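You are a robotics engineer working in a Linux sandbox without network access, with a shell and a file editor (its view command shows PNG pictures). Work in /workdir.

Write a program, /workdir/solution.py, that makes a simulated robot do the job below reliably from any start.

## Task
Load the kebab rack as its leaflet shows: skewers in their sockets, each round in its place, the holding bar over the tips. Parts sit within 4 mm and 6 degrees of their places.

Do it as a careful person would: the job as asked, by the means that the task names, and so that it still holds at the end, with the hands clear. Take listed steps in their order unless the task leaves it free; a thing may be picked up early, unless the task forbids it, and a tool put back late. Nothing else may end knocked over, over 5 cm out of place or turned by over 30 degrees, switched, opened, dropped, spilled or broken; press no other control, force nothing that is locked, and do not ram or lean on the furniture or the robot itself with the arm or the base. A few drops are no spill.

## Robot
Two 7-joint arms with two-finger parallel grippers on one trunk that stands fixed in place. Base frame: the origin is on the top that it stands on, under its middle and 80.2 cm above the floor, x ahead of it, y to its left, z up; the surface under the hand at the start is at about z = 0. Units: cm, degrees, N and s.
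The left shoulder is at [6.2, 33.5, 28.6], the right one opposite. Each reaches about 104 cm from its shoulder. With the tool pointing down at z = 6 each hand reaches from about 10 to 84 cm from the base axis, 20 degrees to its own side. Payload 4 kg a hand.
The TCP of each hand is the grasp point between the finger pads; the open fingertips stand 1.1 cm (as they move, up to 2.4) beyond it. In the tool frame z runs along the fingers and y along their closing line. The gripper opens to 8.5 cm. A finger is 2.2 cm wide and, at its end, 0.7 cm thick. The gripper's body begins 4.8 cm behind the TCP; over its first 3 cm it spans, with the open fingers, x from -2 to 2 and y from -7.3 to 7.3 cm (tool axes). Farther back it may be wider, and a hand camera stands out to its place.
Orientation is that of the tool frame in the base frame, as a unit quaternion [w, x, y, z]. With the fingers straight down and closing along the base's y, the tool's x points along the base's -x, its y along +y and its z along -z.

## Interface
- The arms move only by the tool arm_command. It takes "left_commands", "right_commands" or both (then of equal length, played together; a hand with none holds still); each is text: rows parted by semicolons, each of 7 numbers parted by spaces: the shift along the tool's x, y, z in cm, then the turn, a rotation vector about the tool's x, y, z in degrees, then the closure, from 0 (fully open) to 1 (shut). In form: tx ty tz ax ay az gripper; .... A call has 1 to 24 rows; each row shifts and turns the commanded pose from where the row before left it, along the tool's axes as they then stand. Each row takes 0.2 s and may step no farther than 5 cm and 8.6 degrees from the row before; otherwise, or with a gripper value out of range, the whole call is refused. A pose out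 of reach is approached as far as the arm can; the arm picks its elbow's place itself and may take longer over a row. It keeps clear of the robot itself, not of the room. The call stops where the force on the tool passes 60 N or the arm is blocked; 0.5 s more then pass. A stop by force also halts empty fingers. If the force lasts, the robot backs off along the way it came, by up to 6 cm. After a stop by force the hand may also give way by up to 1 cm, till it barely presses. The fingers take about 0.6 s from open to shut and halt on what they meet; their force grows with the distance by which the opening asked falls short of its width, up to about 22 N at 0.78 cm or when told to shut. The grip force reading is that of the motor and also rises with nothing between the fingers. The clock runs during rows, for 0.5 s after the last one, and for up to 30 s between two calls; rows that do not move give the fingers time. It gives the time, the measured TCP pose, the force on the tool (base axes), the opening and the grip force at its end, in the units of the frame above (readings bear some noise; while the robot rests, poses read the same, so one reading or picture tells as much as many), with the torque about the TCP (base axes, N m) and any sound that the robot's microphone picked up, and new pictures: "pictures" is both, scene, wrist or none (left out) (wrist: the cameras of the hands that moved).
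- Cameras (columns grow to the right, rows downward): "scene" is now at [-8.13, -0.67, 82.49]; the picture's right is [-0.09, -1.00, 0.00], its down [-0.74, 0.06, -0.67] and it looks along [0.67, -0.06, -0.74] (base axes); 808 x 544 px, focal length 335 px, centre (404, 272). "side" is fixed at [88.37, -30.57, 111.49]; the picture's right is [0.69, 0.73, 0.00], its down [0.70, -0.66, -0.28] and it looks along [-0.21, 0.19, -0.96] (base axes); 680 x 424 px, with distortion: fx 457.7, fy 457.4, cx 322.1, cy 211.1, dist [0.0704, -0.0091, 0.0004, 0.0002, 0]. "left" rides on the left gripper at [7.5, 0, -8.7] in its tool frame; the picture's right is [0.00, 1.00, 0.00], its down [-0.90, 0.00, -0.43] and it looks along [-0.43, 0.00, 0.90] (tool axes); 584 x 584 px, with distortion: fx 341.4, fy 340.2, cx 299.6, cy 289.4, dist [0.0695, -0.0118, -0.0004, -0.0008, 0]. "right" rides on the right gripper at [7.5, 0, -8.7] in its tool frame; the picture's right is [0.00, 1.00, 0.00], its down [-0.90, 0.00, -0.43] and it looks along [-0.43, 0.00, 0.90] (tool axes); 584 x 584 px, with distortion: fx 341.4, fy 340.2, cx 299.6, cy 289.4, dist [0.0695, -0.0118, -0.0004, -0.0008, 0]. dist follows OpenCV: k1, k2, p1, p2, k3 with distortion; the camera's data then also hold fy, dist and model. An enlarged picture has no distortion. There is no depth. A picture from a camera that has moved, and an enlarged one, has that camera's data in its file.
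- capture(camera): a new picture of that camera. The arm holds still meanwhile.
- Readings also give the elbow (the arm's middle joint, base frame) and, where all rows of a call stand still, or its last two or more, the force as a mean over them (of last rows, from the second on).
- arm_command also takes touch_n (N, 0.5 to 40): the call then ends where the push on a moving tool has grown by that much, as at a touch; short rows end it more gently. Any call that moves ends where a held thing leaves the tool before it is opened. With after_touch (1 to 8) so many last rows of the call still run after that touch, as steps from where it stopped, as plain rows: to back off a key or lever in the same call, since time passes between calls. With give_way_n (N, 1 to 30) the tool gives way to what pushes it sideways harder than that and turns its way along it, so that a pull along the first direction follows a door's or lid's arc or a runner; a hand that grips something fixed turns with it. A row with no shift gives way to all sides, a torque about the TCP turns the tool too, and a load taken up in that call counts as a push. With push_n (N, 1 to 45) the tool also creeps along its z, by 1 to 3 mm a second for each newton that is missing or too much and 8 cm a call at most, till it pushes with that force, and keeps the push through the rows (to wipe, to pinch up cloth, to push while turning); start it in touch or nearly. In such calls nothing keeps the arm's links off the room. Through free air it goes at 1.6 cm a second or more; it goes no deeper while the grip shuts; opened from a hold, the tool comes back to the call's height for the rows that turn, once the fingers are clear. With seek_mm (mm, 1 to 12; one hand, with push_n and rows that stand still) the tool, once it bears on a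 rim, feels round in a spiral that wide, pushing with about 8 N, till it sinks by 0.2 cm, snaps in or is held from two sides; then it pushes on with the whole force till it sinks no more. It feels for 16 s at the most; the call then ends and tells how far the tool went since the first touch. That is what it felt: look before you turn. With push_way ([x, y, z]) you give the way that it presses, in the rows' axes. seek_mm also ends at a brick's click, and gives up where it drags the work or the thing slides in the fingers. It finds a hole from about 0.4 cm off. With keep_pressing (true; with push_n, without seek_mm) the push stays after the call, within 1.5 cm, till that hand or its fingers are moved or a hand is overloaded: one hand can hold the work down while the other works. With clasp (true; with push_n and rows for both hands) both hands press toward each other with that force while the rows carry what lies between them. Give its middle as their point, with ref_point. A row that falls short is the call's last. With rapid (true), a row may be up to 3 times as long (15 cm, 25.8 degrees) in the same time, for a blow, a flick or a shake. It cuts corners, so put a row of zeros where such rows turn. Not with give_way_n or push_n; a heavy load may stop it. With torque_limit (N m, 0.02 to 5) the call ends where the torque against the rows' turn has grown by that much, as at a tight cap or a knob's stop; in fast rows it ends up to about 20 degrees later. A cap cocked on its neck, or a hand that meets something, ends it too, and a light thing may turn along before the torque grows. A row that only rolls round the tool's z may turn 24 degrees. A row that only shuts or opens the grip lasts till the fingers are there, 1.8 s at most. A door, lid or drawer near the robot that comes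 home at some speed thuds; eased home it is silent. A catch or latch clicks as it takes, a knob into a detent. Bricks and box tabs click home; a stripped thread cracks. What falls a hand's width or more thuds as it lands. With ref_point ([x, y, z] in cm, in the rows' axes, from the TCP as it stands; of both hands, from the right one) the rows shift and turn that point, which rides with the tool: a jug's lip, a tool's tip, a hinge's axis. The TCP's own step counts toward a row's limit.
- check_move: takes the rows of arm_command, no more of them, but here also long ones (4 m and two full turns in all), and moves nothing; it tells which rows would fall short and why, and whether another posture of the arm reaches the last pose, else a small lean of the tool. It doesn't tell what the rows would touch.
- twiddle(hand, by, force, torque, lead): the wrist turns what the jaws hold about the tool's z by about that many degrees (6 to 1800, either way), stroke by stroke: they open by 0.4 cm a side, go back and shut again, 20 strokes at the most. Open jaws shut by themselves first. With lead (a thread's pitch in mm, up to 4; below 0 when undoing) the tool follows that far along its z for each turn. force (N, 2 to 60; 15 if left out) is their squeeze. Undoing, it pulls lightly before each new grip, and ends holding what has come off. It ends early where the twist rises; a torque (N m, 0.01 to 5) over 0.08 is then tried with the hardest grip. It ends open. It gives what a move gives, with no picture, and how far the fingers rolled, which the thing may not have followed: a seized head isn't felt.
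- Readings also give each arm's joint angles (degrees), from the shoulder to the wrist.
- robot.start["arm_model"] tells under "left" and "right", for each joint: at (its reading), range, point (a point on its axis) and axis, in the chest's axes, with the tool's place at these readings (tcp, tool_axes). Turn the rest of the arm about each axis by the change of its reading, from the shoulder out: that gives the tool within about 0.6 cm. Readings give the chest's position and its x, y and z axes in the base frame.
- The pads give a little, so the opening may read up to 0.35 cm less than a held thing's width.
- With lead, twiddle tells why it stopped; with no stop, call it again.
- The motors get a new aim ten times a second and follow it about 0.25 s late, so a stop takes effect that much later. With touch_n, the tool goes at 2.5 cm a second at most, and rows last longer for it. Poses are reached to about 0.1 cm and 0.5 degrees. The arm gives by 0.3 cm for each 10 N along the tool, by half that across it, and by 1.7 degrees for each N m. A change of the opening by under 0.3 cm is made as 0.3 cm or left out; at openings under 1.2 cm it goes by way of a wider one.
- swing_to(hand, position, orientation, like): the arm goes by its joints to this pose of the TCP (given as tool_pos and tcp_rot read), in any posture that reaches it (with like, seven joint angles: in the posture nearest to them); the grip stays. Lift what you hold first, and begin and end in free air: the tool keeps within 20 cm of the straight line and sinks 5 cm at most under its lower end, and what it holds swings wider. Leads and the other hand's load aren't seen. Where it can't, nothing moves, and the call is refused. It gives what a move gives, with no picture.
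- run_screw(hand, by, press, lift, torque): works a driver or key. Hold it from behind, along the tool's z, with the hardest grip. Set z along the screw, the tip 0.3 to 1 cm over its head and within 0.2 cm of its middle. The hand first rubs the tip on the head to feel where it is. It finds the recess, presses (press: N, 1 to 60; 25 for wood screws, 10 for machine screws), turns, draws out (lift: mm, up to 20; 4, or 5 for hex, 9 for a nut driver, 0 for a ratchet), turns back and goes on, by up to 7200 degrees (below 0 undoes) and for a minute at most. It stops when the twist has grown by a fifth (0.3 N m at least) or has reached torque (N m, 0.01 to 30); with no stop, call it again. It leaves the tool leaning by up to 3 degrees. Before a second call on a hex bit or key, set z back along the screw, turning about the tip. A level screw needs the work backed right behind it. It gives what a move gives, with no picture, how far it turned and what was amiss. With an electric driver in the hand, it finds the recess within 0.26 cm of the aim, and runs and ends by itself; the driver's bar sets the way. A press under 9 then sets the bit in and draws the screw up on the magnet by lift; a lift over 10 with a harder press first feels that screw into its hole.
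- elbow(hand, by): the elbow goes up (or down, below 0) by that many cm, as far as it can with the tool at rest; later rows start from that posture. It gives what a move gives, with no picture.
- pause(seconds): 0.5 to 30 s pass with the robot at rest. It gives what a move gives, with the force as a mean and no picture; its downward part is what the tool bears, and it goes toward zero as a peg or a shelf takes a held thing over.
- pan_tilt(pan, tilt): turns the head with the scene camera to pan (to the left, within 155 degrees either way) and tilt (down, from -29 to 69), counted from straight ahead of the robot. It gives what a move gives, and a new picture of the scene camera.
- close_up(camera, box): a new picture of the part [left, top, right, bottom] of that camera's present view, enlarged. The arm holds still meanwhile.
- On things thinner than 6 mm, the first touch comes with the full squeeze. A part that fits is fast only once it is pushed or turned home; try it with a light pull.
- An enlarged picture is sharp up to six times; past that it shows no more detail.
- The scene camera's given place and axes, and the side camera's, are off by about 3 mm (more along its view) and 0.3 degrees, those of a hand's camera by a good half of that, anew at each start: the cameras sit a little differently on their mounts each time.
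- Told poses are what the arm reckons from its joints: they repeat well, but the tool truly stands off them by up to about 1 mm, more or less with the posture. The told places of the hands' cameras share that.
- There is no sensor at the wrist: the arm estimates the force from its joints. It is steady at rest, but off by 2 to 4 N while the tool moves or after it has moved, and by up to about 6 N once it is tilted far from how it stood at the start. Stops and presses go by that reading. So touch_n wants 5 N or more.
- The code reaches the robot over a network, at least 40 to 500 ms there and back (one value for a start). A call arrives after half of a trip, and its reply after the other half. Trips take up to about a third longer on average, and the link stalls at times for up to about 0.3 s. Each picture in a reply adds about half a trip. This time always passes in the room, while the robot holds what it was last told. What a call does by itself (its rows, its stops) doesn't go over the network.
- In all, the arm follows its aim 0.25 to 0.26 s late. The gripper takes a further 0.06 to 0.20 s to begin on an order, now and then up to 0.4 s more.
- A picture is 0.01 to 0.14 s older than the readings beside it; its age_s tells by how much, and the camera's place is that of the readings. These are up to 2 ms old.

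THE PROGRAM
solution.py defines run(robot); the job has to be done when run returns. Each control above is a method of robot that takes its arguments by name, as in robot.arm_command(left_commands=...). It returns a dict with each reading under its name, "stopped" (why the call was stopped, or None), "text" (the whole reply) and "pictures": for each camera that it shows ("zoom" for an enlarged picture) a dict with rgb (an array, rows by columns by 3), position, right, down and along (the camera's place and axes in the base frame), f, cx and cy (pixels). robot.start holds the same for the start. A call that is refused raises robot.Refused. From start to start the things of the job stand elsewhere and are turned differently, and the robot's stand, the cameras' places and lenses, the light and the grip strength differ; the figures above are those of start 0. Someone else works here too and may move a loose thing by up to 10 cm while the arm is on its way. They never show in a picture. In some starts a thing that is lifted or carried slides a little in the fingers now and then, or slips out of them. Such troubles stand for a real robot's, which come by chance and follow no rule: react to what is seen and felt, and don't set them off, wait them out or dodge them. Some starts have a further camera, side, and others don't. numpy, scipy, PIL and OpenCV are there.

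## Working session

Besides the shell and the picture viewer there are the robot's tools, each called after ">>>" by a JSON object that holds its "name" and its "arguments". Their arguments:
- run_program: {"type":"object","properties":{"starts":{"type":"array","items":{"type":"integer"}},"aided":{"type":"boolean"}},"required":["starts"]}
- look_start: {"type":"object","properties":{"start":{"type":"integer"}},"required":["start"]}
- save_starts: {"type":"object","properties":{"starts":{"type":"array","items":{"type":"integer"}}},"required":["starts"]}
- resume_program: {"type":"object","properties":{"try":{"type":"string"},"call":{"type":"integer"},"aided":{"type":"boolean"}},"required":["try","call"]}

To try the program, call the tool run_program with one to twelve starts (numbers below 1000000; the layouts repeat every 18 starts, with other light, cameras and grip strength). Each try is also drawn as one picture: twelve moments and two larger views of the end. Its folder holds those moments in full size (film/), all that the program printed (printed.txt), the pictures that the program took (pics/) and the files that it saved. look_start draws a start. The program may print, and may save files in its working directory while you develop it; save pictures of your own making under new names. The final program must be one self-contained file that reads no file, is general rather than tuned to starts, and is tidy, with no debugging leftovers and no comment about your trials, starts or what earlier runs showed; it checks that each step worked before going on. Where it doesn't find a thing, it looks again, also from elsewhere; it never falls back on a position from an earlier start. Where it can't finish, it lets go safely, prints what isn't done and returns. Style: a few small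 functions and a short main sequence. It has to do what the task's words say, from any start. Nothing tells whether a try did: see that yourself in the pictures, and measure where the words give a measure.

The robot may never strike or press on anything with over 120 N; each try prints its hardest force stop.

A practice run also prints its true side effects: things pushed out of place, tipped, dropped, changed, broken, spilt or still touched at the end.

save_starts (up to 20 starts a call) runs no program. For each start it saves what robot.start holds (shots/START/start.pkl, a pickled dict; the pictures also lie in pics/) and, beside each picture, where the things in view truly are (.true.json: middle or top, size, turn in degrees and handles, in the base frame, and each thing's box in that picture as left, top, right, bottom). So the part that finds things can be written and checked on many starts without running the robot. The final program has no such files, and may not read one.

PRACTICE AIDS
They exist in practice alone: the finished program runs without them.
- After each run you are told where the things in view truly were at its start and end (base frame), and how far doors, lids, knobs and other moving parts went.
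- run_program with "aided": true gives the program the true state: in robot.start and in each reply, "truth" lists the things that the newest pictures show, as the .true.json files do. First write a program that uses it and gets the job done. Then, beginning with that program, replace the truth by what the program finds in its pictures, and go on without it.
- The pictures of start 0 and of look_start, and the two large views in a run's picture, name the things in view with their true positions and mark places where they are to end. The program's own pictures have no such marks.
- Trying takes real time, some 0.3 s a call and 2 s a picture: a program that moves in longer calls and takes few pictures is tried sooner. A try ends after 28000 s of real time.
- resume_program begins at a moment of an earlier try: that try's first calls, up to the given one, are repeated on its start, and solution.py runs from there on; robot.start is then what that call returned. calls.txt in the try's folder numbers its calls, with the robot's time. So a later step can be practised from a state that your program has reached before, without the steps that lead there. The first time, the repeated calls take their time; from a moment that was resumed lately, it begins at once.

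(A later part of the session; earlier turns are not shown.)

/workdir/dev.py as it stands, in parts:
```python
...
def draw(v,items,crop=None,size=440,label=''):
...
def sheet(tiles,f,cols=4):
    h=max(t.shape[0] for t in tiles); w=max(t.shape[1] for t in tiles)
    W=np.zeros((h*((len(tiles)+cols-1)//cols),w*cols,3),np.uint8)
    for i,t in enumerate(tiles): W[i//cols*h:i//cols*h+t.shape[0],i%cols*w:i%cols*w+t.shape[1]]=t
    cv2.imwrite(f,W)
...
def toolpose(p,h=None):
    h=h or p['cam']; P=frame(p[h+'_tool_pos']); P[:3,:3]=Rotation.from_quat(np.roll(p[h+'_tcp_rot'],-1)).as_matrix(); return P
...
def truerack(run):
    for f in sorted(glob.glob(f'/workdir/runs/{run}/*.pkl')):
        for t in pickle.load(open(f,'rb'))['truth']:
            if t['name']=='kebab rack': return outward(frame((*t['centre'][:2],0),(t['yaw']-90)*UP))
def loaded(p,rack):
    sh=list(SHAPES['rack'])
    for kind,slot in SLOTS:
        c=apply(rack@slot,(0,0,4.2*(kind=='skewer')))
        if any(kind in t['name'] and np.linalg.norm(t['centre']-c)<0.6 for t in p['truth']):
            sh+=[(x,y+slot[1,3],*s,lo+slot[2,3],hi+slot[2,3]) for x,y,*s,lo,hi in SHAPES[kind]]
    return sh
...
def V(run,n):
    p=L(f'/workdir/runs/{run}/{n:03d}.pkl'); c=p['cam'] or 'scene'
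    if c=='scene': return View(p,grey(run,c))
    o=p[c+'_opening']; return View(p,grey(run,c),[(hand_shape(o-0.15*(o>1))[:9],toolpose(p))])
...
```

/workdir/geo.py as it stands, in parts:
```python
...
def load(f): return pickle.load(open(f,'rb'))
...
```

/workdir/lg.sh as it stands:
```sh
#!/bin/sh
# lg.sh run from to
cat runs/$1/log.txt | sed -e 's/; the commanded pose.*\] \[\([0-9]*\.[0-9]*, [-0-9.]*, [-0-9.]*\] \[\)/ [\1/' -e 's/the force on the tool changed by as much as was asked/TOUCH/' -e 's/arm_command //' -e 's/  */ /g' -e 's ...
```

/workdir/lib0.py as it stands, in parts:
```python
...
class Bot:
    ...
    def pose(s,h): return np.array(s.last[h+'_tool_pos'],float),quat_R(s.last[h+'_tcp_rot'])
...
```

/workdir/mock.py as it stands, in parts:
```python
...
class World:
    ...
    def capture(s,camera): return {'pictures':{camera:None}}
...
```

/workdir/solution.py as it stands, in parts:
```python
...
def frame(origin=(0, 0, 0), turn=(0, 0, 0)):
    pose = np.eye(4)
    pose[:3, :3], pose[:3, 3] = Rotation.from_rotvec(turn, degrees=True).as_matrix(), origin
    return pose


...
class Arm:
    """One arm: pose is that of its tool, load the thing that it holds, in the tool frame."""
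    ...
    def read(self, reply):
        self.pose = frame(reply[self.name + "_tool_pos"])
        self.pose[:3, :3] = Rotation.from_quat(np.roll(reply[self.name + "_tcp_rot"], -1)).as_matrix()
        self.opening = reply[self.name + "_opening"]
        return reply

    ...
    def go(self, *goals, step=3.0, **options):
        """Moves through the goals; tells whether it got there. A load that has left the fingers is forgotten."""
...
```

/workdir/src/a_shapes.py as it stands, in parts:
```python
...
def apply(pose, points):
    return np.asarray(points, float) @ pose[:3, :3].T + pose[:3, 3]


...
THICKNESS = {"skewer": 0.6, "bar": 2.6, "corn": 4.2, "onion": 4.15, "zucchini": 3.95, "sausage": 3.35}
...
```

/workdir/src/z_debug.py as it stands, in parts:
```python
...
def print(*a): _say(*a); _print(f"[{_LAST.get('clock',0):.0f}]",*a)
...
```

View /workdir/v/show.png

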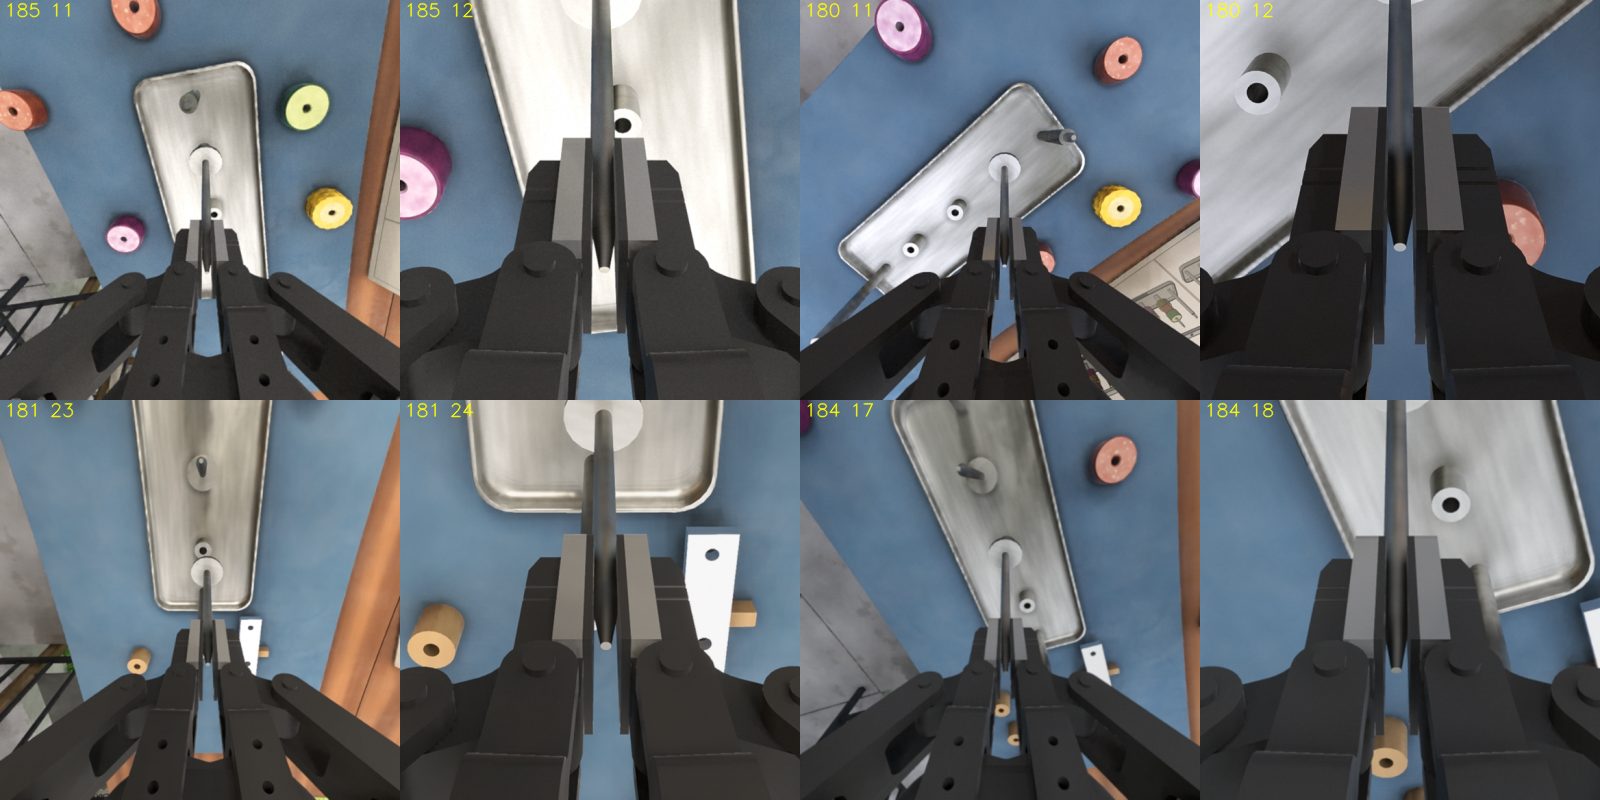

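```bash
cd /workdir && sed -n '15,30p' runs/031_start185/calls.txt | cut -c1-200; sed -n '18,30p' runs/031_start180/calls.txt | cut -c1-200; ls runs/031_start185 | tr '\n' ' '; head -c 600 runs/031_start185/calls.txt; grep -h "skewer" runs/031_start*/log.txt | grep -A0 "fit #" | awk '{print}' | grep -c .
```

```text
15 74.9 s arm_command
16 74.9 s capture
17 80.3 s arm_command
18 83.2 s arm_command
19 83.3 s capture
20 84.7 s arm_command
21 86.7 s arm_command
22 92.2 s arm_command
23 93.2 s arm_command
24 93.2 s capture
25 93.4 s close_up
26 94.8 s arm_command
27 101.6 s arm_command
18 76.0 s arm_command
19 76.1 s capture
20 81.9 s arm_command
21 84.9 s arm_command
22 84.9 s capture
23 86.3 s arm_command
24 88.2 s arm_command
25 91.8 s arm_command
26 91.9 s capture
27 92.0 s close_up
001.pkl 002.pkl 003.pkl 004.pkl 005.pkl 006.pkl 007.pkl 008.pkl 009.pkl 010.pkl 011.pkl 012.pkl calls.txt film film.png log.txt pics plan007.st printed.txt solution.py survey001.st 1 5.9 s swing_to
2 8.1 s arm_command
3 13.5 s swing_to
4 13.6 s capture
5 14.0 s capture
6 14.2 s close_up
7 14.5 s close_up
8 14.8 s close_up
9 34.4 s arm_command
10 34.5 s capture
11 36.6 s arm_command
12 36.6 s capture
13 72.6 s arm_command
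14 72.7 s capture
15 74.9 s arm_command
16 74.9 s capture
17 80.3 s arm_command
18 83.2 s arm_command
19 83.3 s capture
20 84.7 s arm_command
21 86.7 s arm_command
22 92.2 s arm_command
23 93.2 s arm_command
24 93.2 s capture
25 93.4 s close_up
26 94.8 s arm_command
27 101.6 s arm_command
168
```

```bash
cd /workdir && cat > t31.py <<'EOF'
"""where do held things truly sit in the fingers (per picture)?"""
from dev import *
import sys
for run in sorted(glob.glob(f'runs/{sys.argv[1]}_*')):
    out=[]; last=None
    for f in sorted(glob.glob(run+'/*.pkl')):
        p=pickle.load(open(f,'rb')); c=p['cam']
        if c not in('left','right'): continue
        T=toolpose(p,c)
        for t in p['truth']:
            k=next((k for k in THICKNESS if k in t['name']),None)
            if k and abs(p[c+'_opening']-THICKNESS[k])<0.5 and t['centre'][2]>9 and T[2,3]>15:
                r=apply(np.linalg.inv(T),t['centre'])
                if np.linalg.norm(r)<(9 if k=='skewer' else 4) and abs(r[1])<0.6:
                    s=f"{k[:2]}{r[0]:.1f},{r[2]:.1f}t{min(t['tilt'],180-t['tilt'])}"
                    if s!=last: out.append(s)
                    last=s
    print(run[5:],' '.join(out))
EOF
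python t31.py 031; python t31.py 025
```

```text
031_start173 sk-0.8,4.7t0 sk-0.8,4.7t1 sk-0.8,4.4t0 sk-0.8,4.5t1 co-0.2,2.1t0 on-0.1,2.2t0 zu-0.4,2.8t8 sa-0.7,2.7t0 co-0.3,2.1t0 sa-0.6,2.6t0 zu-0.5,2.6t0 sa-0.1,2.2t9 on-0.2,2.2t0 on-0.3,2.3t0 ba-0.2,2.3t0
031_start175 sk-0.1,4.4t0 sk-0.1,4.5t0 sk0.3,4.4t0 sk0.5,4.4t0 co-0.6,2.5t1 on-0.3,2.2t0 on-0.2,2.3t0 zu-0.2,2.3t0 zu-0.3,2.4t0 sa-0.4,2.3t0 co-0.4,2.2t0 sa-0.4,2.3t2 sa-0.5,2.3t2 zu-0.4,2.2t0 sa-0.4,2.2t0 on-0.1,2.2t0 ba0.1,1.9t0 ba0.0,1.9t0
031_start176 sk-0.5,4.0t0 sk-0.4,4.0t0 sk-0.6,3.9t0 sk-0.0,4.0t0 co-0.5,2.5t0 co-0.5,2.6t0 on-0.4,2.2t0 zu-0.6,2.5t0 zu-0.6,2.6t0 sa-0.4,2.4t0 co-0.4,2.5t0 sa-0.3,2.5t0 zu-0.1,2.4t10 sa-0.3,2.2t0 sa-0.3,2.3t0 on-0.6,2.5t0 ba-0.1,1.7t0 ba-0.0,1.6t0
031_start180 sk0.2,7.0t18 sk0.3,7.0t18
031_start181 sk0.0,3.9t0 sk0.2,4.0t0 sk0.1,4.0t0 sk0.5,6.6t5
031_start182 sk0.2,4.1t0 sk0.2,4.0t0 sk0.1,4.0t0 co-0.2,2.2t0 co-0.2,2.2t1 on-0.3,2.2t0 on-0.4,2.2t0 zu-0.3,1.9t0 sa-0.3,2.0t0 sa-0.2,2.0t0 co-0.2,2.0t0 sa-0.2,2.1t0 zu-0.1,2.2t0 sa-0.4,2.2t0 sa-0.4,2.1t0 on-0.2,2.4t9 ba0.3,1.3t0
031_start183 sk0.2,4.0t0 sk0.3,4.1t0 sk0.3,4.2t0 sk0.1,4.3t0 co-0.2,2.1t0 on-0.1,2.1t0 on-0.3,2.2t0 zu-0.1,2.4t10 zu-0.1,2.2t0 sa-0.1,2.2t7 sa-0.3,2.2t0 co-0.3,2.3t0 sa-0.2,2.2t0 zu0.2,2.2t8 zu-0.2,2.3t6 sa-0.3,2.1t0 on-0.3,2.3t0 ba0.2,1.7t0
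031_start184 sk0.2,4.0t0 sk1.4,6.3t16 sk1.4,6.3t14 sk1.5,6.2t17
031_start185 sk1.1,6.2t12
031_start186 sk-0.1,4.3t0 sk0.0,4.2t0 sk0.0,4.3t0 co-0.5,2.3t0 on-0.1,2.0t0 zu-0.5,1.9t0 zu-0.6,2.0t0 sa-0.5,2.0t0 co-0.4,2.0t7 co-0.3,2.1t7 sa-0.3,2.1t0 zu-0.4,2.3t0 zu-0.4,2.2t0 sa-0.4,2.1t8 on-0.5,2.4t1 on-0.5,2.4t0 ba-0.2,1.8t0 ba-0.1,1.8t0
031_start187 sk-0.6,4.0t0 sk-0.6,3.9t0 sk-0.0,4.1t0 sk0.1,4.1t0 sk0.0,4.1t0 co-0.5,2.1t0 on-0.1,2.1t1 on-0.2,2.5t0 zu-0.3,2.7t13 zu-0.3,2.6t13 sa-0.2,2.4t2 co-0.2,2.3t0 co-0.2,2.4t0 sa-0.4,2.1t0 sa-0.3,2.2t0 zu-0.2,2.4t0 sa-0.1,2.2t0 on-0.4,2.0t0 ba0.0,1.6t0
031_start188 sk0.0,4.1t0 sk0.1,4.1t0 sk-0.0,4.1t0 co-0.2,2.0t0 on-0.3,1.9t1 on-0.3,1.9t0 zu-0.3,2.1t0 sa-0.5,2.1t0 co-0.3,1.9t0 zu-0.5,2.4t0 zu-0.4,2.3t0 sa-0.1,2.0t0
025_start160 sk-0.2,4.1t0 sk-0.2,4.0t0 co-0.5,2.3t0 co-0.4,2.3t0 on-0.4,2.3t0 on-0.4,2.4t0 zu-0.5,2.1t0 sa-0.4,2.0t0 co-0.3,2.4t0 sa-0.3,2.4t1 zu-0.5,2.1t0 sa-0.4,2.4t1 on-0.5,2.4t10 on-0.4,2.3t10 ba-0.2,1.7t0
025_start161 sk-0.4,4.0t1 sk-0.3,3.8t0 sk0.2,4.0t1 sk0.2,3.9t1 co-0.2,2.0t1 on-0.2,2.0t0 on-0.2,1.9t0 zu-0.4,2.0t0 zu-0.3,2.1t0 sa0.2,2.0t11 co-0.2,2.0t0 sa-0.3,2.0t0 sa-0.3,2.1t0 zu-0.4,2.0t0 sa-0.3,2.1t0 on-0.3,2.1t0 on-0.3,2.2t0 ba0.1,1.5t1
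025_start162 sk-0.4,3.9t0 sk-0.5,3.9t0 sk-0.5,4.0t0 sk0.1,4.0t0 co-0.2,2.0t0 on-0.5,2.1t1 zu-0.5,2.1t0 sa-0.3,2.1t0 co-0.2,2.1t0 sa-0.4,2.2t0 zu-0.4,2.2t3 sa-0.3,2.2t9 sa-0.3,2.1t9 on-0.4,2.3t0 ba0.2,1.6t0
025_start163 sk-0.1,3.9t0 sk-0.1,4.0t0 sk-0.1,3.8t0 sk-0.0,3.8t0 sk-0.1,3.8t0 co-0.5,1.9t0 co-0.4,1.9t0 on-0.4,2.1t0 zu-0.4,2.0t0 sa-0.5,1.8t0 sa-0.4,1.9t0 co-0.3,2.1t0 co-0.3,2.2t0 sa-0.3,2.1t0 sa-0.4,2.0t0 zu-0.3,1.9t0 sa-0.5,2.1t8 on-0.4,2.1t0 ba-0.1,1.4t0
025_start164 sk-0.1,4.1t0 sk-0.1,4.0t0 sk-0.1,4.2t0 sk-0.1,4.1t0 sk-0.2,4.1t0 co-0.6,2.4t0 on-0.7,2.4t0 on-0.6,2.3t0 zu-0.7,2.3t0 sa-0.6,2.2t0 sa-0.6,2.1t0 co-0.7,2.3t2 sa-0.7,2.2t2 zu-0.5,2.3t0 zu-0.4,2.2t0 sa-0.7,2.4t0 on-0.8,2.4t5 ba-0.2,1.7t2 ba-0.2,2.3t2
025_start165 sk0.2,4.0t0 sk0.4,3.9t0 sk0.2,4.0t0 sk0.2,3.9t0 co-0.2,2.0t0 on-0.3,2.3t0 zu-0.2,2.1t0 sa-0.2,2.2t7 sa-0.3,2.1t7 co-0.2,2.1t0 sa-0.3,2.0t0 zu-0.2,2.3t1 sa-0.2,2.3t0 sa-0.3,2.3t0 on-0.4,2.3t0 ba0.1,1.5t1
025_start166 sk0.0,4.4t0 sk-0.1,4.3t0 sk-0.1,4.2t0 co-0.5,2.4t1 on-0.4,2.0t0 zu-0.3,1.8t1 zu-0.3,1.7t1 sa-0.5,2.6t0 co-0.2,1.8t0 sa-0.4,2.0t0 zu-0.3,1.8t0 sa-0.1,1.8t0 sa-0.2,1.8t0 on-0.4,2.3t0 ba0.0,1.9t1
025_start167 sk0.2,4.0t0 sk0.1,4.1t0 sk0.2,4.0t0 co-0.4,1.9t0 on-0.1,2.1t0 zu-0.5,2.0t0 sa-0.3,2.0t0 sa-0.3,2.1t0 co-0.4,2.0t0 co-0.3,1.9t0 sa-0.4,2.0t0 sa-0.4,1.9t0 zu-0.5,2.0t0 sa-0.4,2.1t0 on-0.5,2.0t0 ba0.1,1.5t2
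```

```bash
cd /workdir && cat src/[a-c]_*.py > solution.py && cat >> solution.py <<'EOF'

def tell(robot,arm,tag):
    r=robot.capture(camera='left')
    for t in r['truth']:
        if 'skewer' in t['name'] and t['centre'][2]>8.2: print(tag,np.round(apply(np.linalg.inv(arm.pose),t['centre']),2),t['tilt'],arm.opening,arm.pose[:3,3])
def run(robot):
    arm=Arm.__new__(Arm); arm.robot=robot; arm.name='left'; arm.width=0; arm.load=None; arm.shoulder=np.array([6.2,33.5,28.6]); arm.read(robot.start)
    print(robot.start['left_ft_force'],robot.start['left_finger_force'])
    tell(robot,arm,'start')
    for i in range(4):
        arm.go(frame((0,0,1))@arm.pose); tell(robot,arm,i)
    for i in range(3):
        arm.go(frame((-2,-8,0))@arm.pose); tell(robot,arm,i)
EOF
```

```text
(no output)
```

>>> {"name": "resume_program", "arguments": {"try": "031_start185", "call": 21, "aided": true}}

```text
start 185: the program ran to its end; ended at 94 s after 15 calls; force stops 0; side effects: kebab skewer0 is still touched; picture: runs/032_start185/film.png
truly, at the start (base frame, cm): steel skewer middle [67.5, 36.0, 7.8], turned 90.0 degrees; steel skewer middle [67.5, 43.0, 7.8], turned 90.0 degrees; steel skewer middle [67.5, 50.0, 7.8], turned 90.0 degrees; corn round middle [43.1, -26.4, 2.2], turned -114.0 degrees; onion round middle [66.7, -31.7, 2.2], turned 161.0 degrees; zucchini round middle [48.0, 3.1, 2.2], turned -169.0 degrees; sausage round middle [62.1, -6.9, 2.2], turned -31.0 degrees; corn round middle [44.8, 15.4, 2.2], turned 159.0 degrees; sausage round middle [75.7, -1.0, 2.2], turned 140.0 degrees; zucchini round middle [75.3, -14.7, 2.2], turned -86.0 degrees; sausage round middle [43.4, -19.3, 2.2], turned -4.0 degrees; onion round middle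 [70.3, 15.0, 2.2], turned -135.0 degrees; holding bar middle [52.5, 43.0, 2.6], turned 90.0 degrees; kebab leaflet middle [27.9, 8.7, 13.3], turned 90.0 degrees; tea towel middle [25.2, -27.9, 2.3], its own corners [[35.9, -28.9, 0.3], [29.6, -18.6, 0.4], [29.6, -25.0, 6.1], [12.4, -43.4, 0.8]], 23% lying open; kebab rack middle [58.5, 13.0, 7.6], turned 90.0 degrees
truly, at the end (base frame, cm): steel skewer middle [61.6, 12.0, 13.7], turned 91.0 degrees; steel skewer middle [67.5, 43.0, 7.8], turned 90.0 degrees; steel skewer middle [67.5, 50.0, 7.8], turned 90.0 degrees; corn round middle [43.1, -26.4, 2.2], turned -114.0 degrees; onion round middle [66.7, -31.7, 2.2], turned 161.0 degrees; zucchini round middle [48.0, 3.1, 2.2], turned -169.0 degrees; sausage round middle [62.1, -6.9, 2.2], turned -31.0 degrees; corn round middle [44.8, 15.4, 2.2], turned 159.0 degrees; sausage round middle [75.7, -1.0, 2.2], turned 140.0 degrees; zucchini round middle [75.3, -14.7, 2.2], turned -86.0 degrees; sausage round middle [43.4, -19.3, 2.2], turned -4.0 degrees; onion round middle [70.3, 15.0, 2.2], turned -135.0 degrees; holding bar middle [52.5, 43.0, 2.6], turned 90.0 degrees; kebab rack middle [58.5, 13.0, 7.6], turned 90.0 degrees; blue prep board middle [59.0, 13.0, 1.7], turned 90.0 degrees; kebab leaflet middle [27.9, 8.7, 13.3], turned 90.0 degrees
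[-0.1, 0.0, -2.1] 33.5
start [ 0.21 -0.01  6.26] 0 0.6 [67.5  35.84 16.06]
0 [ 0.17 -0.08  6.28] 0 0.6 [67.48 35.84 16.98]
1 [ 0.12 -0.01  6.29] 0 0.6 [67.45 35.82 18.09]
2 [ 0.11 -0.03  6.29] 0 0.6 [67.47 35.92 19.09]
3 [0.14 0.   6.28] 0 0.6 [67.43 35.91 19.98]
0 [0.16 0.01 6.27] 0 0.6 [65.49 27.87 20.07]
1 [ 0.13 -0.06  6.25] 0 0.6 [63.48 19.88 20.05]
2 [0.08 0.   6.33] 0 0.6 [61.55 11.94 20.03]
```

```bash
cd /workdir && cat src/[a-c]_*.py > solution.py && cat >> solution.py <<'EOF'

def tell(robot,arm,tag):
    r=robot.capture(camera='left'); q=robot.pause(seconds=0.5)
    for t in r['truth']:
        if 'skewer' in t['name'] and abs(t['centre'][1]-36)<2: print(tag,np.round(apply(np.linalg.inv(arm.pose),t['centre']),2),t['centre'],t['tilt'],arm.opening,arm.pose[:3,3],q['left_ft_force'],q['left_finger_force'])
def run(robot):
    arm=Arm.__new__(Arm); arm.robot=robot; arm.name='left'; arm.width=0; arm.load=None; arm.shoulder=np.array([6.2,33.5,28.6]); arm.read(robot.start)
    tell(robot,arm,'start'); p=arm.pose
    for i in range(9):
        arm.go(frame((0,0,0.5*i+0.5))@p); tell(robot,arm,i)
EOF
```

```text
(no output)
```

>>> {"name": "resume_program", "arguments": {"try": "031_start185", "call": 20, "aided": true}}

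```text
start 185: the program ran to its end; ended at 103 s after 29 calls; force stops 0; side effects: kebab skewer0 is still touched; picture: runs/033_start185/film.png
truly, at the start (base frame, cm): steel skewer middle [67.5, 36.0, 7.8], turned 90.0 degrees; steel skewer middle [67.5, 43.0, 7.8], turned 90.0 degrees; steel skewer middle [67.5, 50.0, 7.8], turned 90.0 degrees; corn round middle [43.1, -26.4, 2.2], turned -114.0 degrees; onion round middle [66.7, -31.7, 2.2], turned 161.0 degrees; zucchini round middle [48.0, 3.1, 2.2], turned -169.0 degrees; sausage round middle [62.1, -6.9, 2.2], turned -31.0 degrees; corn round middle [44.8, 15.4, 2.2], turned 159.0 degrees; sausage round middle [75.7, -1.0, 2.2], turned 140.0 degrees; zucchini round middle [75.3, -14.7, 2.2], turned -86.0 degrees; sausage round middle [43.4, -19.3, 2.2], turned -4.0 degrees; onion round middle [70.3, 15.0, 2.2], turned -135.0 degrees; holding bar middle [52.5, 43.0, 2.6], turned 90.0 degrees; kebab leaflet middle [27.9, 8.7, 13.3], turned 90.0 degrees; tea towel middle [25.2, -27.9, 2.3], its own corners [[35.9, -28.9, 0.3], [29.6, -18.6, 0.4], [29.6, -25.0, 6.1], [12.4, -43.4, 0.8]], 23% lying open; kebab rack middle [58.5, 13.0, 7.6], turned 90.0 degrees
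truly, at the end (base frame, cm): steel skewer middle [67.5, 36.0, 11.2], turned 91.0 degrees; steel skewer middle [67.5, 43.0, 7.8], turned 90.0 degrees; steel skewer middle [67.5, 50.0, 7.8], turned 90.0 degrees; corn round middle [43.1, -26.4, 2.2], turned -114.0 degrees; onion round middle [66.7, -31.7, 2.2], turned 161.0 degrees; zucchini round middle [48.0, 3.1, 2.2], turned -169.0 degrees; sausage round middle [62.1, -6.9, 2.2], turned -31.0 degrees; corn round middle [44.8, 15.4, 2.2], turned 159.0 degrees; sausage round middle [75.7, -1.0, 2.2], turned 140.0 degrees; zucchini round middle [75.3, -14.7, 2.2], turned -86.0 degrees; sausage round middle [43.4, -19.3, 2.2], turned -4.0 degrees; onion round middle [70.3, 15.0, 2.2], turned -135.0 degrees; holding bar middle [52.5, 43.0, 2.6], turned 90.0 degrees; kebab rack middle [58.5, 13.0, 7.6], turned 90.0 degrees; blue prep board middle [59.0, 13.0, 1.7], turned 90.0 degrees; tea towel middle [25.2, -27.9, 2.3], its own corners [[35.9, -28.9, 0.3], [29.6, -18.6, 0.4], [29.6, -25.0, 6.1], [12.4, -43.4, 0.8]], 23% lying open
start [ 0.18 -0.06  4.08] [67.5, 36.0, 7.8] 0 0.6 [67.46 35.83 11.88] [0.9, 0.6, 0.3] 33.3
0 [0.21 0.01 4.09] [67.6, 36.0, 8.2] 0 0.6 [67.5  35.84 12.29] [-0.3, 0.7, -1.9] 33.0
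1 [ 0.17 -0.05  5.11] [67.5, 36.0, 7.8] 0 0.63 [67.45 35.84 12.91] [-0.8, 0.1, -2.0] 32.5
2 [ 0.16 -0.07  5.14] [67.5, 36.0, 8.2] 0 0.6 [67.48 35.85 13.34] [-0.6, 1.2, -1.2] 33.1
3 [0.13 0.   5.09] [67.5, 35.9, 8.8] 0 0.6 [67.43 35.81 13.89] [-1.0, 0.4, -2.5] 33.6
4 [0.24 0.   5.13] [67.6, 36.0, 9.3] 0 0.6 [67.48 35.82 14.43] [-0.1, 1.3, -1.6] 32.9
5 [ 0.19 -0.07  5.08] [67.5, 36.0, 9.8] 0 0.6 [67.46 35.82 14.88] [0.4, 0.9, -2.9] 33.6
6 [ 0.23 -0.    5.11] [67.6, 36.0, 10.3] 0 0.6 [67.46 35.82 15.41] [-0.2, 1.0, -2.2] 33.1
7 [0.17 0.05 5.09] [67.6, 35.9, 10.8] 0 0.6 [67.47 35.8  15.89] [-0.1, 0.4, -2.8] 33.1
8 [0.13 0.02 5.14] [67.5, 36.0, 11.2] 0 0.6 [67.41 35.91 16.34] [-0.5, 0.7, -3.3] 32.9
```

```bash
cd /workdir && grep -H "locate" runs/031_start*/log.txt | grep -v "tilt [01] err" | sed -e 's/runs.031_start//; s/.log.txt//; s/  */ /g' | cut -c1-150; echo; grep -H "truetilt \([5-9]\|1[0-9]\)\b" runs/031_start{173,176,182,183,186,187}/log.txt | sed -e 's/runs.031_start//; s/.log.txt//; s/  */ /g' | cut -c1-150 | awk 'NR%2'
```

```text
173:[293|119] locate #39 1s zucchini 0.48 [45.5 -8.11 2.96] tilt 8 err [0.2 0.09 0.76] truetilt 0
173:[520|232] locate #69 2s sausage 0.45 [ 72.06 -35.93 2.32] tilt 9 err [0.06 0.17 0.12] truetilt 0
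176:[275|119] locate #39 2s zucchini 0.43 [ 72.54 -18.46 2.48] tilt 15 err [ 0.04 -0.16 0.28] truetilt 0
176:[292|124] locate #41 2s zucchini 0.42 [ 72.56 -18.18 3.14] tilt 13 err [0.06 0.12 0.94] truetilt 0
176:[479|221] locate #70 2s zucchini 0.40 [ 50.69 -49.19 2.44] tilt 10 err [-0.11 -0.09 0.24] truetilt 0
182:[679|284] locate #80 3s onion 0.42 [ 56.74 -47.99 1.89] tilt 21 err [ 0.54 0.01 -0.01] truetilt 21
183:[384|147] locate #48 1s zucchini 0.50 [ 40.48 -38.44 2.43] tilt 12 err [-0.02 0.36 0.23] truetilt 0
183:[548|206] locate #65 1s sausage 0.48 [ 63.86 -29.73 2.48] tilt 8 err [0.06 0.17 0.28] truetilt 0
183:[762|319] locate #88 2s zucchini 0.53 [ 44.03 -45.52 2.32] tilt 8 err [-0.17 -0.32 0.12] truetilt 0
183:[826|358] locate #93 1s zucchini 0.47 [66.97 -5.76 2.37] tilt 6 err [-0.13 -0.36 0.17] truetilt 0
186:[450|200] locate #67 3s corn 0.30 [ 58.08 -33.14 2.05] tilt 26 err [-0.02 -0.34 0.05] truetilt 22
186:[580|266] locate #85 1s sausage 0.46 [ 60.37 -20.75 2.3 ] tilt 9 err [ 0.17 -0.05 0.1 ] truetilt 0
186:[714|326] locate #105 2s onion 0.26 [47.93 -7.33 2.58] tilt 12 err [ 0.23 -0.23 0.38] truetilt 0
187:[419|141] locate #48 1s zucchini 0.56 [42.29 5.05 2.82] tilt 13 err [-0.21 0.05 0.62] truetilt 0
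188:[189|56] locate #22 4s skewer 0.15 [28.45 3.68 1.64] tilt 80 err [-30.65 1.77 -6.01] truetilt 0
188:[247|67] locate #26 4s skewer 0.28 [36.06 4.77 1.89] tilt 83 err [-22.71 2.93 -7. ] truetilt 0
188:[299|76] locate #30 7s skewer 0.40 [62.32 18.24 3.1 ] tilt 83 err [0.01 0.09 0.31] truetilt 97
188:[335|91] locate #33 4s skewer 0.29 [71.13 14.71 2.44] tilt 83 err [0.18 0.06 0.05] truetilt 96
188:[477|185] locate #42 3s skewer 0.26 [72.1 19.53 2.22] tilt 83 err [-0.02 0. -0.17] truetilt 96
188:[720|311] locate #79 1s sausage 0.51 [48.24 2.72 2.96] tilt 90 err [-0.06 0.12 0.26] truetilt 90
188:[796|328] locate #83 2s sausage 0.41 [45.17 9.06 2.82] tilt 90 err [0.07 0.06 0.12] truetilt 90
188:[945|398] locate #103 2s sausage 0.49 [67.04 4.64 2.83] tilt 90 err [ 0.04 -0.06 0.13] truetilt 90
188:[1002|419] locate #109 2s sausage 0.45 [66.9 7.47 2.68] tilt 90 err [ 0.1 0.07 -0.02] truetilt 90
188:[1035|427] locate #113 3s sausage 0.44 [66.93 7.48 2.61] tilt 90 err [ 0.13 0.08 -0.09] truetilt 90
188:[1068|435] locate #117 2s sausage 0.38 [66.93 7.49 2.54] tilt 90 err [ 0.13 0.09 -0.16] truetilt 90
188:[1105|443] locate #121 2s sausage 0.40 [66.87 7.5 2.72] tilt 90 err [0.07 0.1 0.02] truetilt 90

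173:[308|127] fit #42 zucchini 0.68 moved [-0.2 0.11 -0.45] tilt 0.4 err [0.17 0.22 0.32] truetilt 8
173:[536|240] fit #72 sausage 0.37 moved [-0.07 0.01 -0.13] tilt 0.1 err [-0.18 -0.22 0.01] truetilt 9
176:[494|229] fit #73 zucchini 0.62 moved [ 0.12 -0.05 -0.4 ] tilt 0.2 err [-0.3 0.04 -0.09] truetilt 10
182:[700|293] fit #83 onion 0.58 moved [-0.32 0. 0.08] tilt 0.3 err [-0.35 -0.19 0.02] truetilt 9
183:[428|165] fit #53 zucchini 0.60 moved [-0.13 -0.18 -0.62] tilt 0.0 err [ 0.1 -0.57 -0.39] truetilt 10
183:[564|215] fit #68 sausage 0.52 moved [-0.19 -0.09 -0.3 ] tilt 0.2 err [-0.12 -0.4 -0.15] truetilt 7
183:[776|327] fit #91 zucchini 0.56 moved [-0.02 -0.18 -0.31] tilt 0.2 err [ 0.04 -0.53 -0.29] truetilt 8
183:[842|366] fit #96 zucchini 0.61 moved [-0.05 0.09 -0.33] tilt 0.5 err [-0.05 0.13 -0.12] truetilt 6
186:[469|209] fit #70 corn 0.41 moved [-0.02 -0.07 -0.42] tilt 0.2 err [ 0.07 -0.07 -0.27] truetilt 7
186:[595|274] fit #88 sausage 0.28 moved [-0.11 0.08 0.13] tilt 0.5 err [-0.15 -0. 0.24] truetilt 8
187:[438|149] fit #51 zucchini 0.51 moved [ 0.05 -0.18 -0.81] tilt 0.3 err [ 0.19 -0.42 -0.26] truetilt 13
```

```bash
cd /workdir && for s in 182 183 186 187 176 175; do echo == $s; sh lg.sh 031_start$s 0 3000 | grep -B7 "Trying" | grep -v "^--" | sed -e 's/truetilt/tt/' | cut -c1-130; done
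```

```text
== 182
[259|93] ! right stopped in row 7 (right hand): TOUCH [54.18, -9.44, 18.51] [-0.5, 0.1, -1.4] open 4.23 [-1. 36. -21. 89. -16. 52.
[264|96] ! right stopped in row 7 (right hand): TOUCH [54.18, -9.98, 18.52] [-0.3, 0.8, 0.0] open 4.23 [-2. 35. -21. 89. -15. 52. 
[269|99] ! right stopped in row 7 (right hand): TOUCH [53.91, -9.61, 18.5] [-0.6, -0.4, 0.2] open 4.23 [-2. 35. -22. 90. -15. 52. 
[273|102] ! right stopped in row 7 (right hand): TOUCH [54.4, -9.9, 18.52] [-1.8, 0.7, -1.3] open 4.23 [-2. 36. -21. 88. -15. 53. 
[278|105] ! right stopped in row 8 (right hand): TOUCH [53.94, -9.9, 18.51] [-0.9, 0.1, -0.1] open 4.23 [-2. 35. -22. 89. -15. 52.
[283|108] ! right stopped in row 6 (right hand): TOUCH [54.41, -9.56, 18.51] [-0.6, -0.1, -0.1] open 4.23 [-1. 36. -22. 88. -15. 5
[284|109] lower False off [0.18 0.07 11.73] F [-1.0, -0.1, -1.5] open 4.23 J [-2. 35. -22. 87. -15. 54. 84.]
[285|110] Trying again: the corn does not sit in its place.
== 183
[227|94] PLAN 4s onion [71.8 -20.92 2.17] right lean 25 h 70 t 25 -> 110 [-0. 0. 5.6] drop 2.0 
[250|101] locate #33 3s onion 0.41 [70.43 -20.68 2.24] tilt 0 err [-0.17 -0.18 0.04] tt 0
[257|104] fit #34 onion 0.58 moved [0.04 0.02 0.32] tilt 0.0 err [-0.13 -0.17 0.36] tt 0
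[265|109] fit #36 onion 0.56 moved [-0.03 -0.08 0.06] tilt 0.3 err [-0.05 -0.3 0.06] tt 0
[265|109] fit #36 onion 0.56 moved [-0.03 -0.08 0.06] tilt 0.3 err [-0.05 -0.3 0.06] tt 0
[265|109] fit #36 hole 0.56 moved [0. -0.01 -0. ] tilt 0.3 
[265|109] fit #36 rack 0.07 moved [-0.02 0.17 0.15] tilt 0.0 err [-0.01 0.42 0.29] tt 0 yawerr -0.1
[265|109] Trying again: the rack is not where it was.
[388|148] PLAN 3s zucchini [40.48 -38.44 2.58] right lean 25 h 260 t 13 -> 110 [0. 7. 5.6] drop 2.0 
[410|156] locate #50 2s zucchini 0.47 [40.68 -38.85 2.48] tilt 0 err [0.18 -0.05 0.28] tt 0
[416|159] fit #51 zucchini 0.77 moved [0.05 -0.04 -0.23] tilt 8.6 err [0.25 0.15 0.09] tt 0
[428|165] fit #53 zucchini 0.60 moved [-0.13 -0.18 -0.62] tilt 0.0 err [0.1 -0.57 -0.39] tt 10
[428|165] fit #53 zucchini 0.61 moved [-0.13 -0.18 -0.62] tilt 0.0 err [0.1 -0.57 -0.39] tt 10
[428|165] fit #53 hole 0.49 moved [0. -0.04 -0. ] tilt 0.0 
[428|165] fit #53 rack 0.07 moved [-0. -0.1 0.12] tilt 0.0 err [-0.01 0.23 0.28] tt 0 yawerr 0.0
[428|165] Trying again: the rack is not where it was.
[574|221] ! right stopped in row 7 (right hand): TOUCH [53.61, -8.81, 18.6] [0.9, -0.7, 0.0] open 3.32 [-21. 48. -62. 90. 24. 51. 
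[578|224] ! right stopped in row 7 (right hand): TOUCH [53.51, -9.4, 18.53] [1.7, -0.3, 1.0] open 3.32 [-21. 48. -62. 90. 24. 51. 
[582|227] ! right stopped in row 7 (right hand): TOUCH [53.28, -9.01, 18.54] [0.9, -0.7, 1.1] open 3.32 [-21. 47. -61. 91. 23. 51.
[586|230] ! right stopped in row 7 (right hand): TOUCH [53.8, -9.31, 18.56] [1.2, -1.4, 0.2] open 3.32 [-21. 48. -61. 90. 23. 51. 
[590|233] ! right stopped in row 7 (right hand): TOUCH [53.3, -9.2, 18.54] [1.0, 0.5, 1.0] open 3.32 [-21. 47. -61. 91. 23. 51. 51
[594|236] ! right stopped in row 7 (right hand): TOUCH [53.84, -9.02, 18.59] [1.7, -1.8, 0.3] open 3.32 [-21. 48. -61. 90. 23. 51.
[595|237] lower False off [0.23 0.11 9.49] F [1.2, -0.8, 0.3] open 3.32 J [-21. 47. -61. 89. 22. 53. 52.]
[596|238] Trying again: the sausage does not sit in its place.
[786|333] ! right stopped in row 8 (right hand): TOUCH [53.55, -9.11, 18.56] [1.3, -0.6, 0.7] open 3.88 [-13. 44. -53. 87. 23. 56.
[791|336] ! right stopped in row 8 (right hand): TOUCH [53.51, -9.64, 18.47] [1.6, -1.4, 1.1] open 3.88 [-14. 43. -53. 88. 23. 56.
[795|339] ! right stopped in row 8 (right hand): TOUCH [53.24, -9.2, 18.54] [1.6, -0.4, 0.8] open 3.88 [-12. 43. -53. 87. 22. 56. 
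[799|342] ! right stopped in row 8 (right hand): TOUCH [53.79, -9.41, 18.5] [1.3, -0.6, 0.9] open 3.88 [-12. 44. -53. 86. 22. 57. 
[803|345] ! right stopped in row 8 (right hand): TOUCH [53.27, -9.45, 18.51] [1.1, -1.6, 1.2] open 3.88 [-12. 43. -53. 87. 22. 56.
[808|348] ! right stopped in row 8 (right hand): TOUCH [53.65, -9.23, 18.52] [1.9, -1.1, 1.5] open 3.88 [-12. 44. -52. 86. 22. 56.
[809|349] lower False off [0.31 0.1 6.59] F [2.4, -0.1, -0.1] open 3.88 J [-12. 43. -52. 85. 22. 58. 50.]
[810|350] Trying again: the zucchini does not sit in its place.
== 186
[194|81] fit #30 rack 0.34 moved [0.09 0.07 0.15] tilt 0.0 err [-0.06 0.06 0.23] tt 0 yawerr 0.0
[194|81] fit #30 mates 0.59 moved [0.01 0.01 -0. ] tilt 0.0 
[204|85] lower True off [-0.06 0.05 2.12] F [-0.1, 0.5, -0.1] open 4.17 J [1. 54. -26. 72. -5. 58. 95.]
[207|88] fit #31 corn 0.56 moved [0.02 -0.1 0.37] tilt 0.0 err [-0.13 -0.04 0.6 ] tt 0
[207|88] DONE corn
[207|88] PLAN 5s onion [69.74 18.68 2.2 ] left lean 25 h 40 t 25 -> -80 [0. 0. 5.6] drop 2.8 
[219|92] locate #33 2s onion 0.27 [68.89 19.26 1.63] tilt 0 err [-0.11 -0.04 -0.57] tt 0
[219|92] Trying again: the onion is not where it was.
[337|143] fit #50 onion 0.58 moved [0.07 0.03 0.15] tilt 0.4 err [-0.03 0.02 0.18] tt 0
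[337|143] fit #50 onion 0.58 moved [0.07 0.03 0.15] tilt 0.4 err [-0.03 0.02 0.18] tt 0
[337|143] fit #50 hole 0.64 moved [-0. -0.02 -0. ] tilt 0.4 
[337|143] fit #50 rack 0.32 moved [-0.25 0.04 -0.03] tilt 0.0 err [-0.03 0. 0.13] tt 0 yawerr -0.2
[337|143] fit #50 mates 0.61 moved [0.01 0.03 0. ] tilt 0.0 
[347|147] lower True off [-0.03 -0.05 3.65] F [-0.1, 0.8, 1.7] open 4.17 J [-18. 61. -64. 79. 41. 64. 57.]
[350|150] fit #51 onion 0.38 moved [-0.01 -0.09 0.85] tilt 0.0 err [-0.14 -0.09 0.98] tt 0
[350|150] Trying again: the onion does not sit in its place.
[595|274] fit #88 mates 0.15 moved [-0.07 -0.11 -0. ] tilt 0.0 
[602|278] ! right stopped in row 4 (right hand): TOUCH [58.42, 12.34, 15.91] [0.7, -1.5, -3.4] open 3.31 [17. 55. -35. 60. 9. 55. 
[602|278] lower True off [-0.04 0.05 3.56] F [0.7, -1.5, -3.4] open 3.31 J [17. 55. -35. 60. 9. 55. 50.]
[605|281] fit #89 sausage 0.48 moved [0.14 0.14 0.11] tilt 0.0 err [-0.03 0.03 0.21] tt 0
[605|281] DONE sausage
[605|281] PLAN 3s onion [47.7 -7.14 2.48] left lean 25 h 20 t 25 -> -70 [0. 7. 10.4] drop 0.0 
[624|289] locate #91 2s onion 0.27 [47.63 -7.18 2.41] tilt 0 err [-0.07 -0.08 0.21] tt 0
[624|289] Trying again: the onion is not where it was.
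[653|302] spot #97 onion 6s 0.39[47.6 -7.2]t0* 0.33[47.9 -7.1]t15*
[668|306] spot #99 onion 0s
[683|314] spot #101 onion 0s
[700|322] spot #103 onion 4s 0.33[47.5 -7.2]t0* 0.35[47.6 -6.8]t13*
[700|322] survey 27s 2 of 2
[700|322] PLAN 3s onion [47.79 -7.35 1.84] left lean 25 h 20 t 25 -> 50 [-0. 7. 10.4] drop 0.0 
[714|326] locate #105 2s onion 0.26 [47.93 -7.33 2.58] tilt 12 err [0.23 -0.23 0.38] tt 0
[714|326] Trying again: the onion is not where it was.
== 187
[275|91] PLAN 7s onion [49.63 -28.91 2.2 ] right lean 25 h 70 t 25 -> 110 [0. 0. 5.6] drop 2.0 
[301|98] locate #33 2s onion 0.41 [48.49 -28.33 2.25] tilt 0 err [-0.01 -0.33 0.05] tt 0
[309|101] fit #34 onion 0.57 moved [0.14 0.06 0.32] tilt 0.0 err [0.13 -0.27 0.37] tt 0
[319|106] fit #36 onion 0.57 moved [0.17 -0.06 0.11] tilt 0.0 err [0.31 -0.24 0.16] tt 1
[319|106] fit #36 onion 0.58 moved [0.17 -0.06 0.11] tilt 0.0 err [0.31 -0.24 0.16] tt 1
[319|106] fit #36 hole 0.57 moved [-0. -0.02 -0. ] tilt 0.0 
[319|106] fit #36 rack 0.08 moved [0.04 -0.11 0.37] tilt 0.0 err [-0.07 -0.01 0.53] tt 0 yawerr -0.1
[319|106] Trying again: the rack is not where it was.
[460|159] ! right stopped in row 5 (right hand): TOUCH [53.45, 4.21, 16.6] [0.5, 1.4, 2.5] open 4.1 [18. 45. -14. 72. -18. 61. 90.
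[460|159] lower True off [-0.1 -0.24 8.22] F [0.5, 1.4, 2.5] open 4.1 J [18. 45. -14. 72. -18. 61. 90.]
[463|162] fit #52 zucchini 0.47 moved [0.45 -0.09 0.34] tilt 0.0 err [0.24 -0.22 0.4 ] tt 0
[463|162] DONE zucchini
[463|162] PLAN 4s sausage [55.8 -27.08 2.49] right lean 25 h 70 t 25 -> 89 [0. -7. 8.] drop 0.4 
[475|166] locate #54 2s sausage 0.43 [55.75 -27.02 2.36] tilt 0 err [0.05 -0.32 0.16] tt 0
[482|169] fit #55 sausage 0.01 moved [-0.49 0. 0.04] tilt 0.0 err [3.56 6.98 0.2 ] tt 0
[482|169] Trying again: the sausage has moved.
[545|193] PLAN 4s corn [67.25 -9.58 2.35] right lean 25 h -30 t 28 -> 110 [0. 0. 8.] drop 0.0 
[556|197] locate #65 2s corn 0.51 [66.8 -9.28 2.38] tilt 0 err [-0.3 -0.08 0.18] tt 0
[563|200] fit #66 corn 0.47 moved [0.04 -0.03 0.06] tilt 0.0 err [-0.26 -0.11 0.24] tt 0
[575|205] fit #68 corn 0.35 moved [0.16 -0.04 -0.09] tilt 0.1 err [0.33 -0.24 0.08] tt 0
[575|205] fit #68 corn 0.36 moved [0.16 -0.04 -0.09] tilt 0.1 err [0.33 -0.24 0.07] tt 0
[575|205] fit #68 hole 0.44 moved [0. -0.02 -0. ] tilt 0.1 
[575|205] fit #68 rack 0.10 moved [0.04 0.18 -0.4 ] tilt 0.0 err [-0.2 0.14 -0.28] tt 0 yawerr 0.7
[575|205] Trying again: the rack is not where it was.
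[852|308] fit #95 hole 0.48 moved [0.02 0.02 -0. ] tilt 0.2 
[852|308] fit #95 rack 0.15 moved [0.16 0.08 -0.07] tilt 0.0 err [0.23 0.18 -0.43] tt 0 yawerr 0.1
[852|308] fit #95 mates 0.01 moved [-0.1 0.1 0. ] tilt 0.0 
[860|311] ! right stopped in row 7 (right hand): TOUCH [53.34, -2.19, 18.45] [1.6, 0.9, 0.5] open 3.28 [-9. 46. -54. 86. 19. 49. 4
[865|314] ! right stopped in row 7 (right hand): TOUCH [53.39, -2.0, 18.28] [1.6, 2.2, 2.6] open 3.28 [-9. 47. -54. 86. 19. 50. 49
[874|318] lower True off [0.05 -0.25 0.48] F [2.1, 2.6, 1.5] open 3.28 J [-8. 51. -50. 91. 22. 41. 50.]
[877|321] fit #96 sausage 0.19 moved [-0.28 0.14 -0.12] tilt 0.0 err [-0.05 0.42 -0.55] tt 0
[877|321] Trying again: the sausage does not sit in its place.
== 176
[266|115] DONE onion
[266|115] PLAN 4s zucchini [71.96 -18.42 2.27] right lean 25 h 70 t 25 -> 110 [-0. 7. 5.6] drop 2.0 
[275|119] locate #39 2s zucchini 0.43 [72.54 -18.46 2.48] tilt 15 err [0.04 -0.16 0.28] tt 0
[279|120] PLAN 5s zucchini [72.54 -18.46 2.7 ] right lean 25 h -51 t 40 -> 110 [0. 7. 5.6] drop 2.0 
[292|124] locate #41 2s zucchini 0.42 [72.56 -18.18 3.14] tilt 13 err [0.06 0.12 0.94] tt 0
[297|127] fit #42 zucchini 0.76 moved [0.27 -0.09 -0.41] tilt 7.3 err [-0.05 -0.04 0.48] tt 0
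[301|129] ! right stopped in row 5 (right hand): the held thing left the tool [71.77, -17.87, 6.7] [-0.1, -0.3, -2.2] open 0.0 [50
[301|129] Trying again: the zucchini did not come up.
== 175
[378|161] fit #54 mates 0.23 moved [-0.19 0.12 -0. ] tilt 0.0 
[388|165] lower True off [0.01 0.07 0.28] F [2.1, 1.7, 2.1] open 4.15 J [64. 48. 22. 80. 10. 44. -73.]
[391|168] fit #55 corn 0.51 moved [0.02 -0.1 0.28] tilt 0.0 err [-0.02 -0.13 0.52] tt 0
[391|168] DONE corn
[391|168] PLAN 4s sausage [61.3 -20.55 2.41] right lean 25 h -50 t 25 -> 105 [0. 7. 8.] drop 0.4 
[402|172] locate #57 2s sausage 0.44 [61.4 -20.63 2.39] tilt 0 err [-0. -0.03 0.19] tt 0
[409|175] fit #58 sausage 0.00 moved [-0.17 0.1 -0.13] tilt 0.0 err [-0.27 -7.94 0.06] tt 0
[409|175] Trying again: the sausage has moved.
```

```bash
cd /workdir && sh lg.sh 031_start182 225 258 | cut -c1-150; python - <<'EOF'
from dev import *
T=[]
for run,n in (('031_start182',29),('031_start183',35),('031_start183',52),('031_start187',35),('031_start187',67),('031_start187',94)):
    v=V(run,n); rack=truerack(run); sh=loaded(v.camera,rack)
    T.append(draw(v,[(sh,rack)],crop=(0,0,584,584),size=584,label=f'{run} {n}'))
sheet(T,'v/show.png',3)
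EOF
```

```text
[231|79] locate #27 2s corn 0.53 [41.4 4.07 2.32] tilt 0 err [-0.2 -0.23 0.12] truetilt 0
[238|82] fit #28 corn 0.53 moved [0.01 0.05 0.11] tilt 0.0 err [-0.2 -0.19 0.22] truetilt 0
[247|87] fit #30 corn 0.48 moved [-0.16 0.03 -0.1 ] tilt 0.2 err [-0.28 -0.14 -0.05] truetilt 0
[247|87] fit #30 corn 0.48 moved [-0.16 0.03 -0.11] tilt 0.2 err [-0.28 -0.14 -0.05] truetilt 0
[247|87] fit #30 hole 0.45 moved [0. -0.02 -0. ] tilt 0.2 
[247|87] fit #30 rack 0.15 moved [-0.29 -0. 0.51] tilt 0.0 err [0.07 -0.03 -0.11] truetilt 0 yawerr 2.4
[247|87] fit #30 mates 0.07 moved [0.02 -0.13 0. ] tilt 0.0 
[254|90] ! right stopped in row 7 (right hand): TOUCH [54.15, -9.79, 18.54] [-1.3, 0.3, -0.1] open 4.23 [-1. 36. -20. 88. -15. 53. 85.]
```

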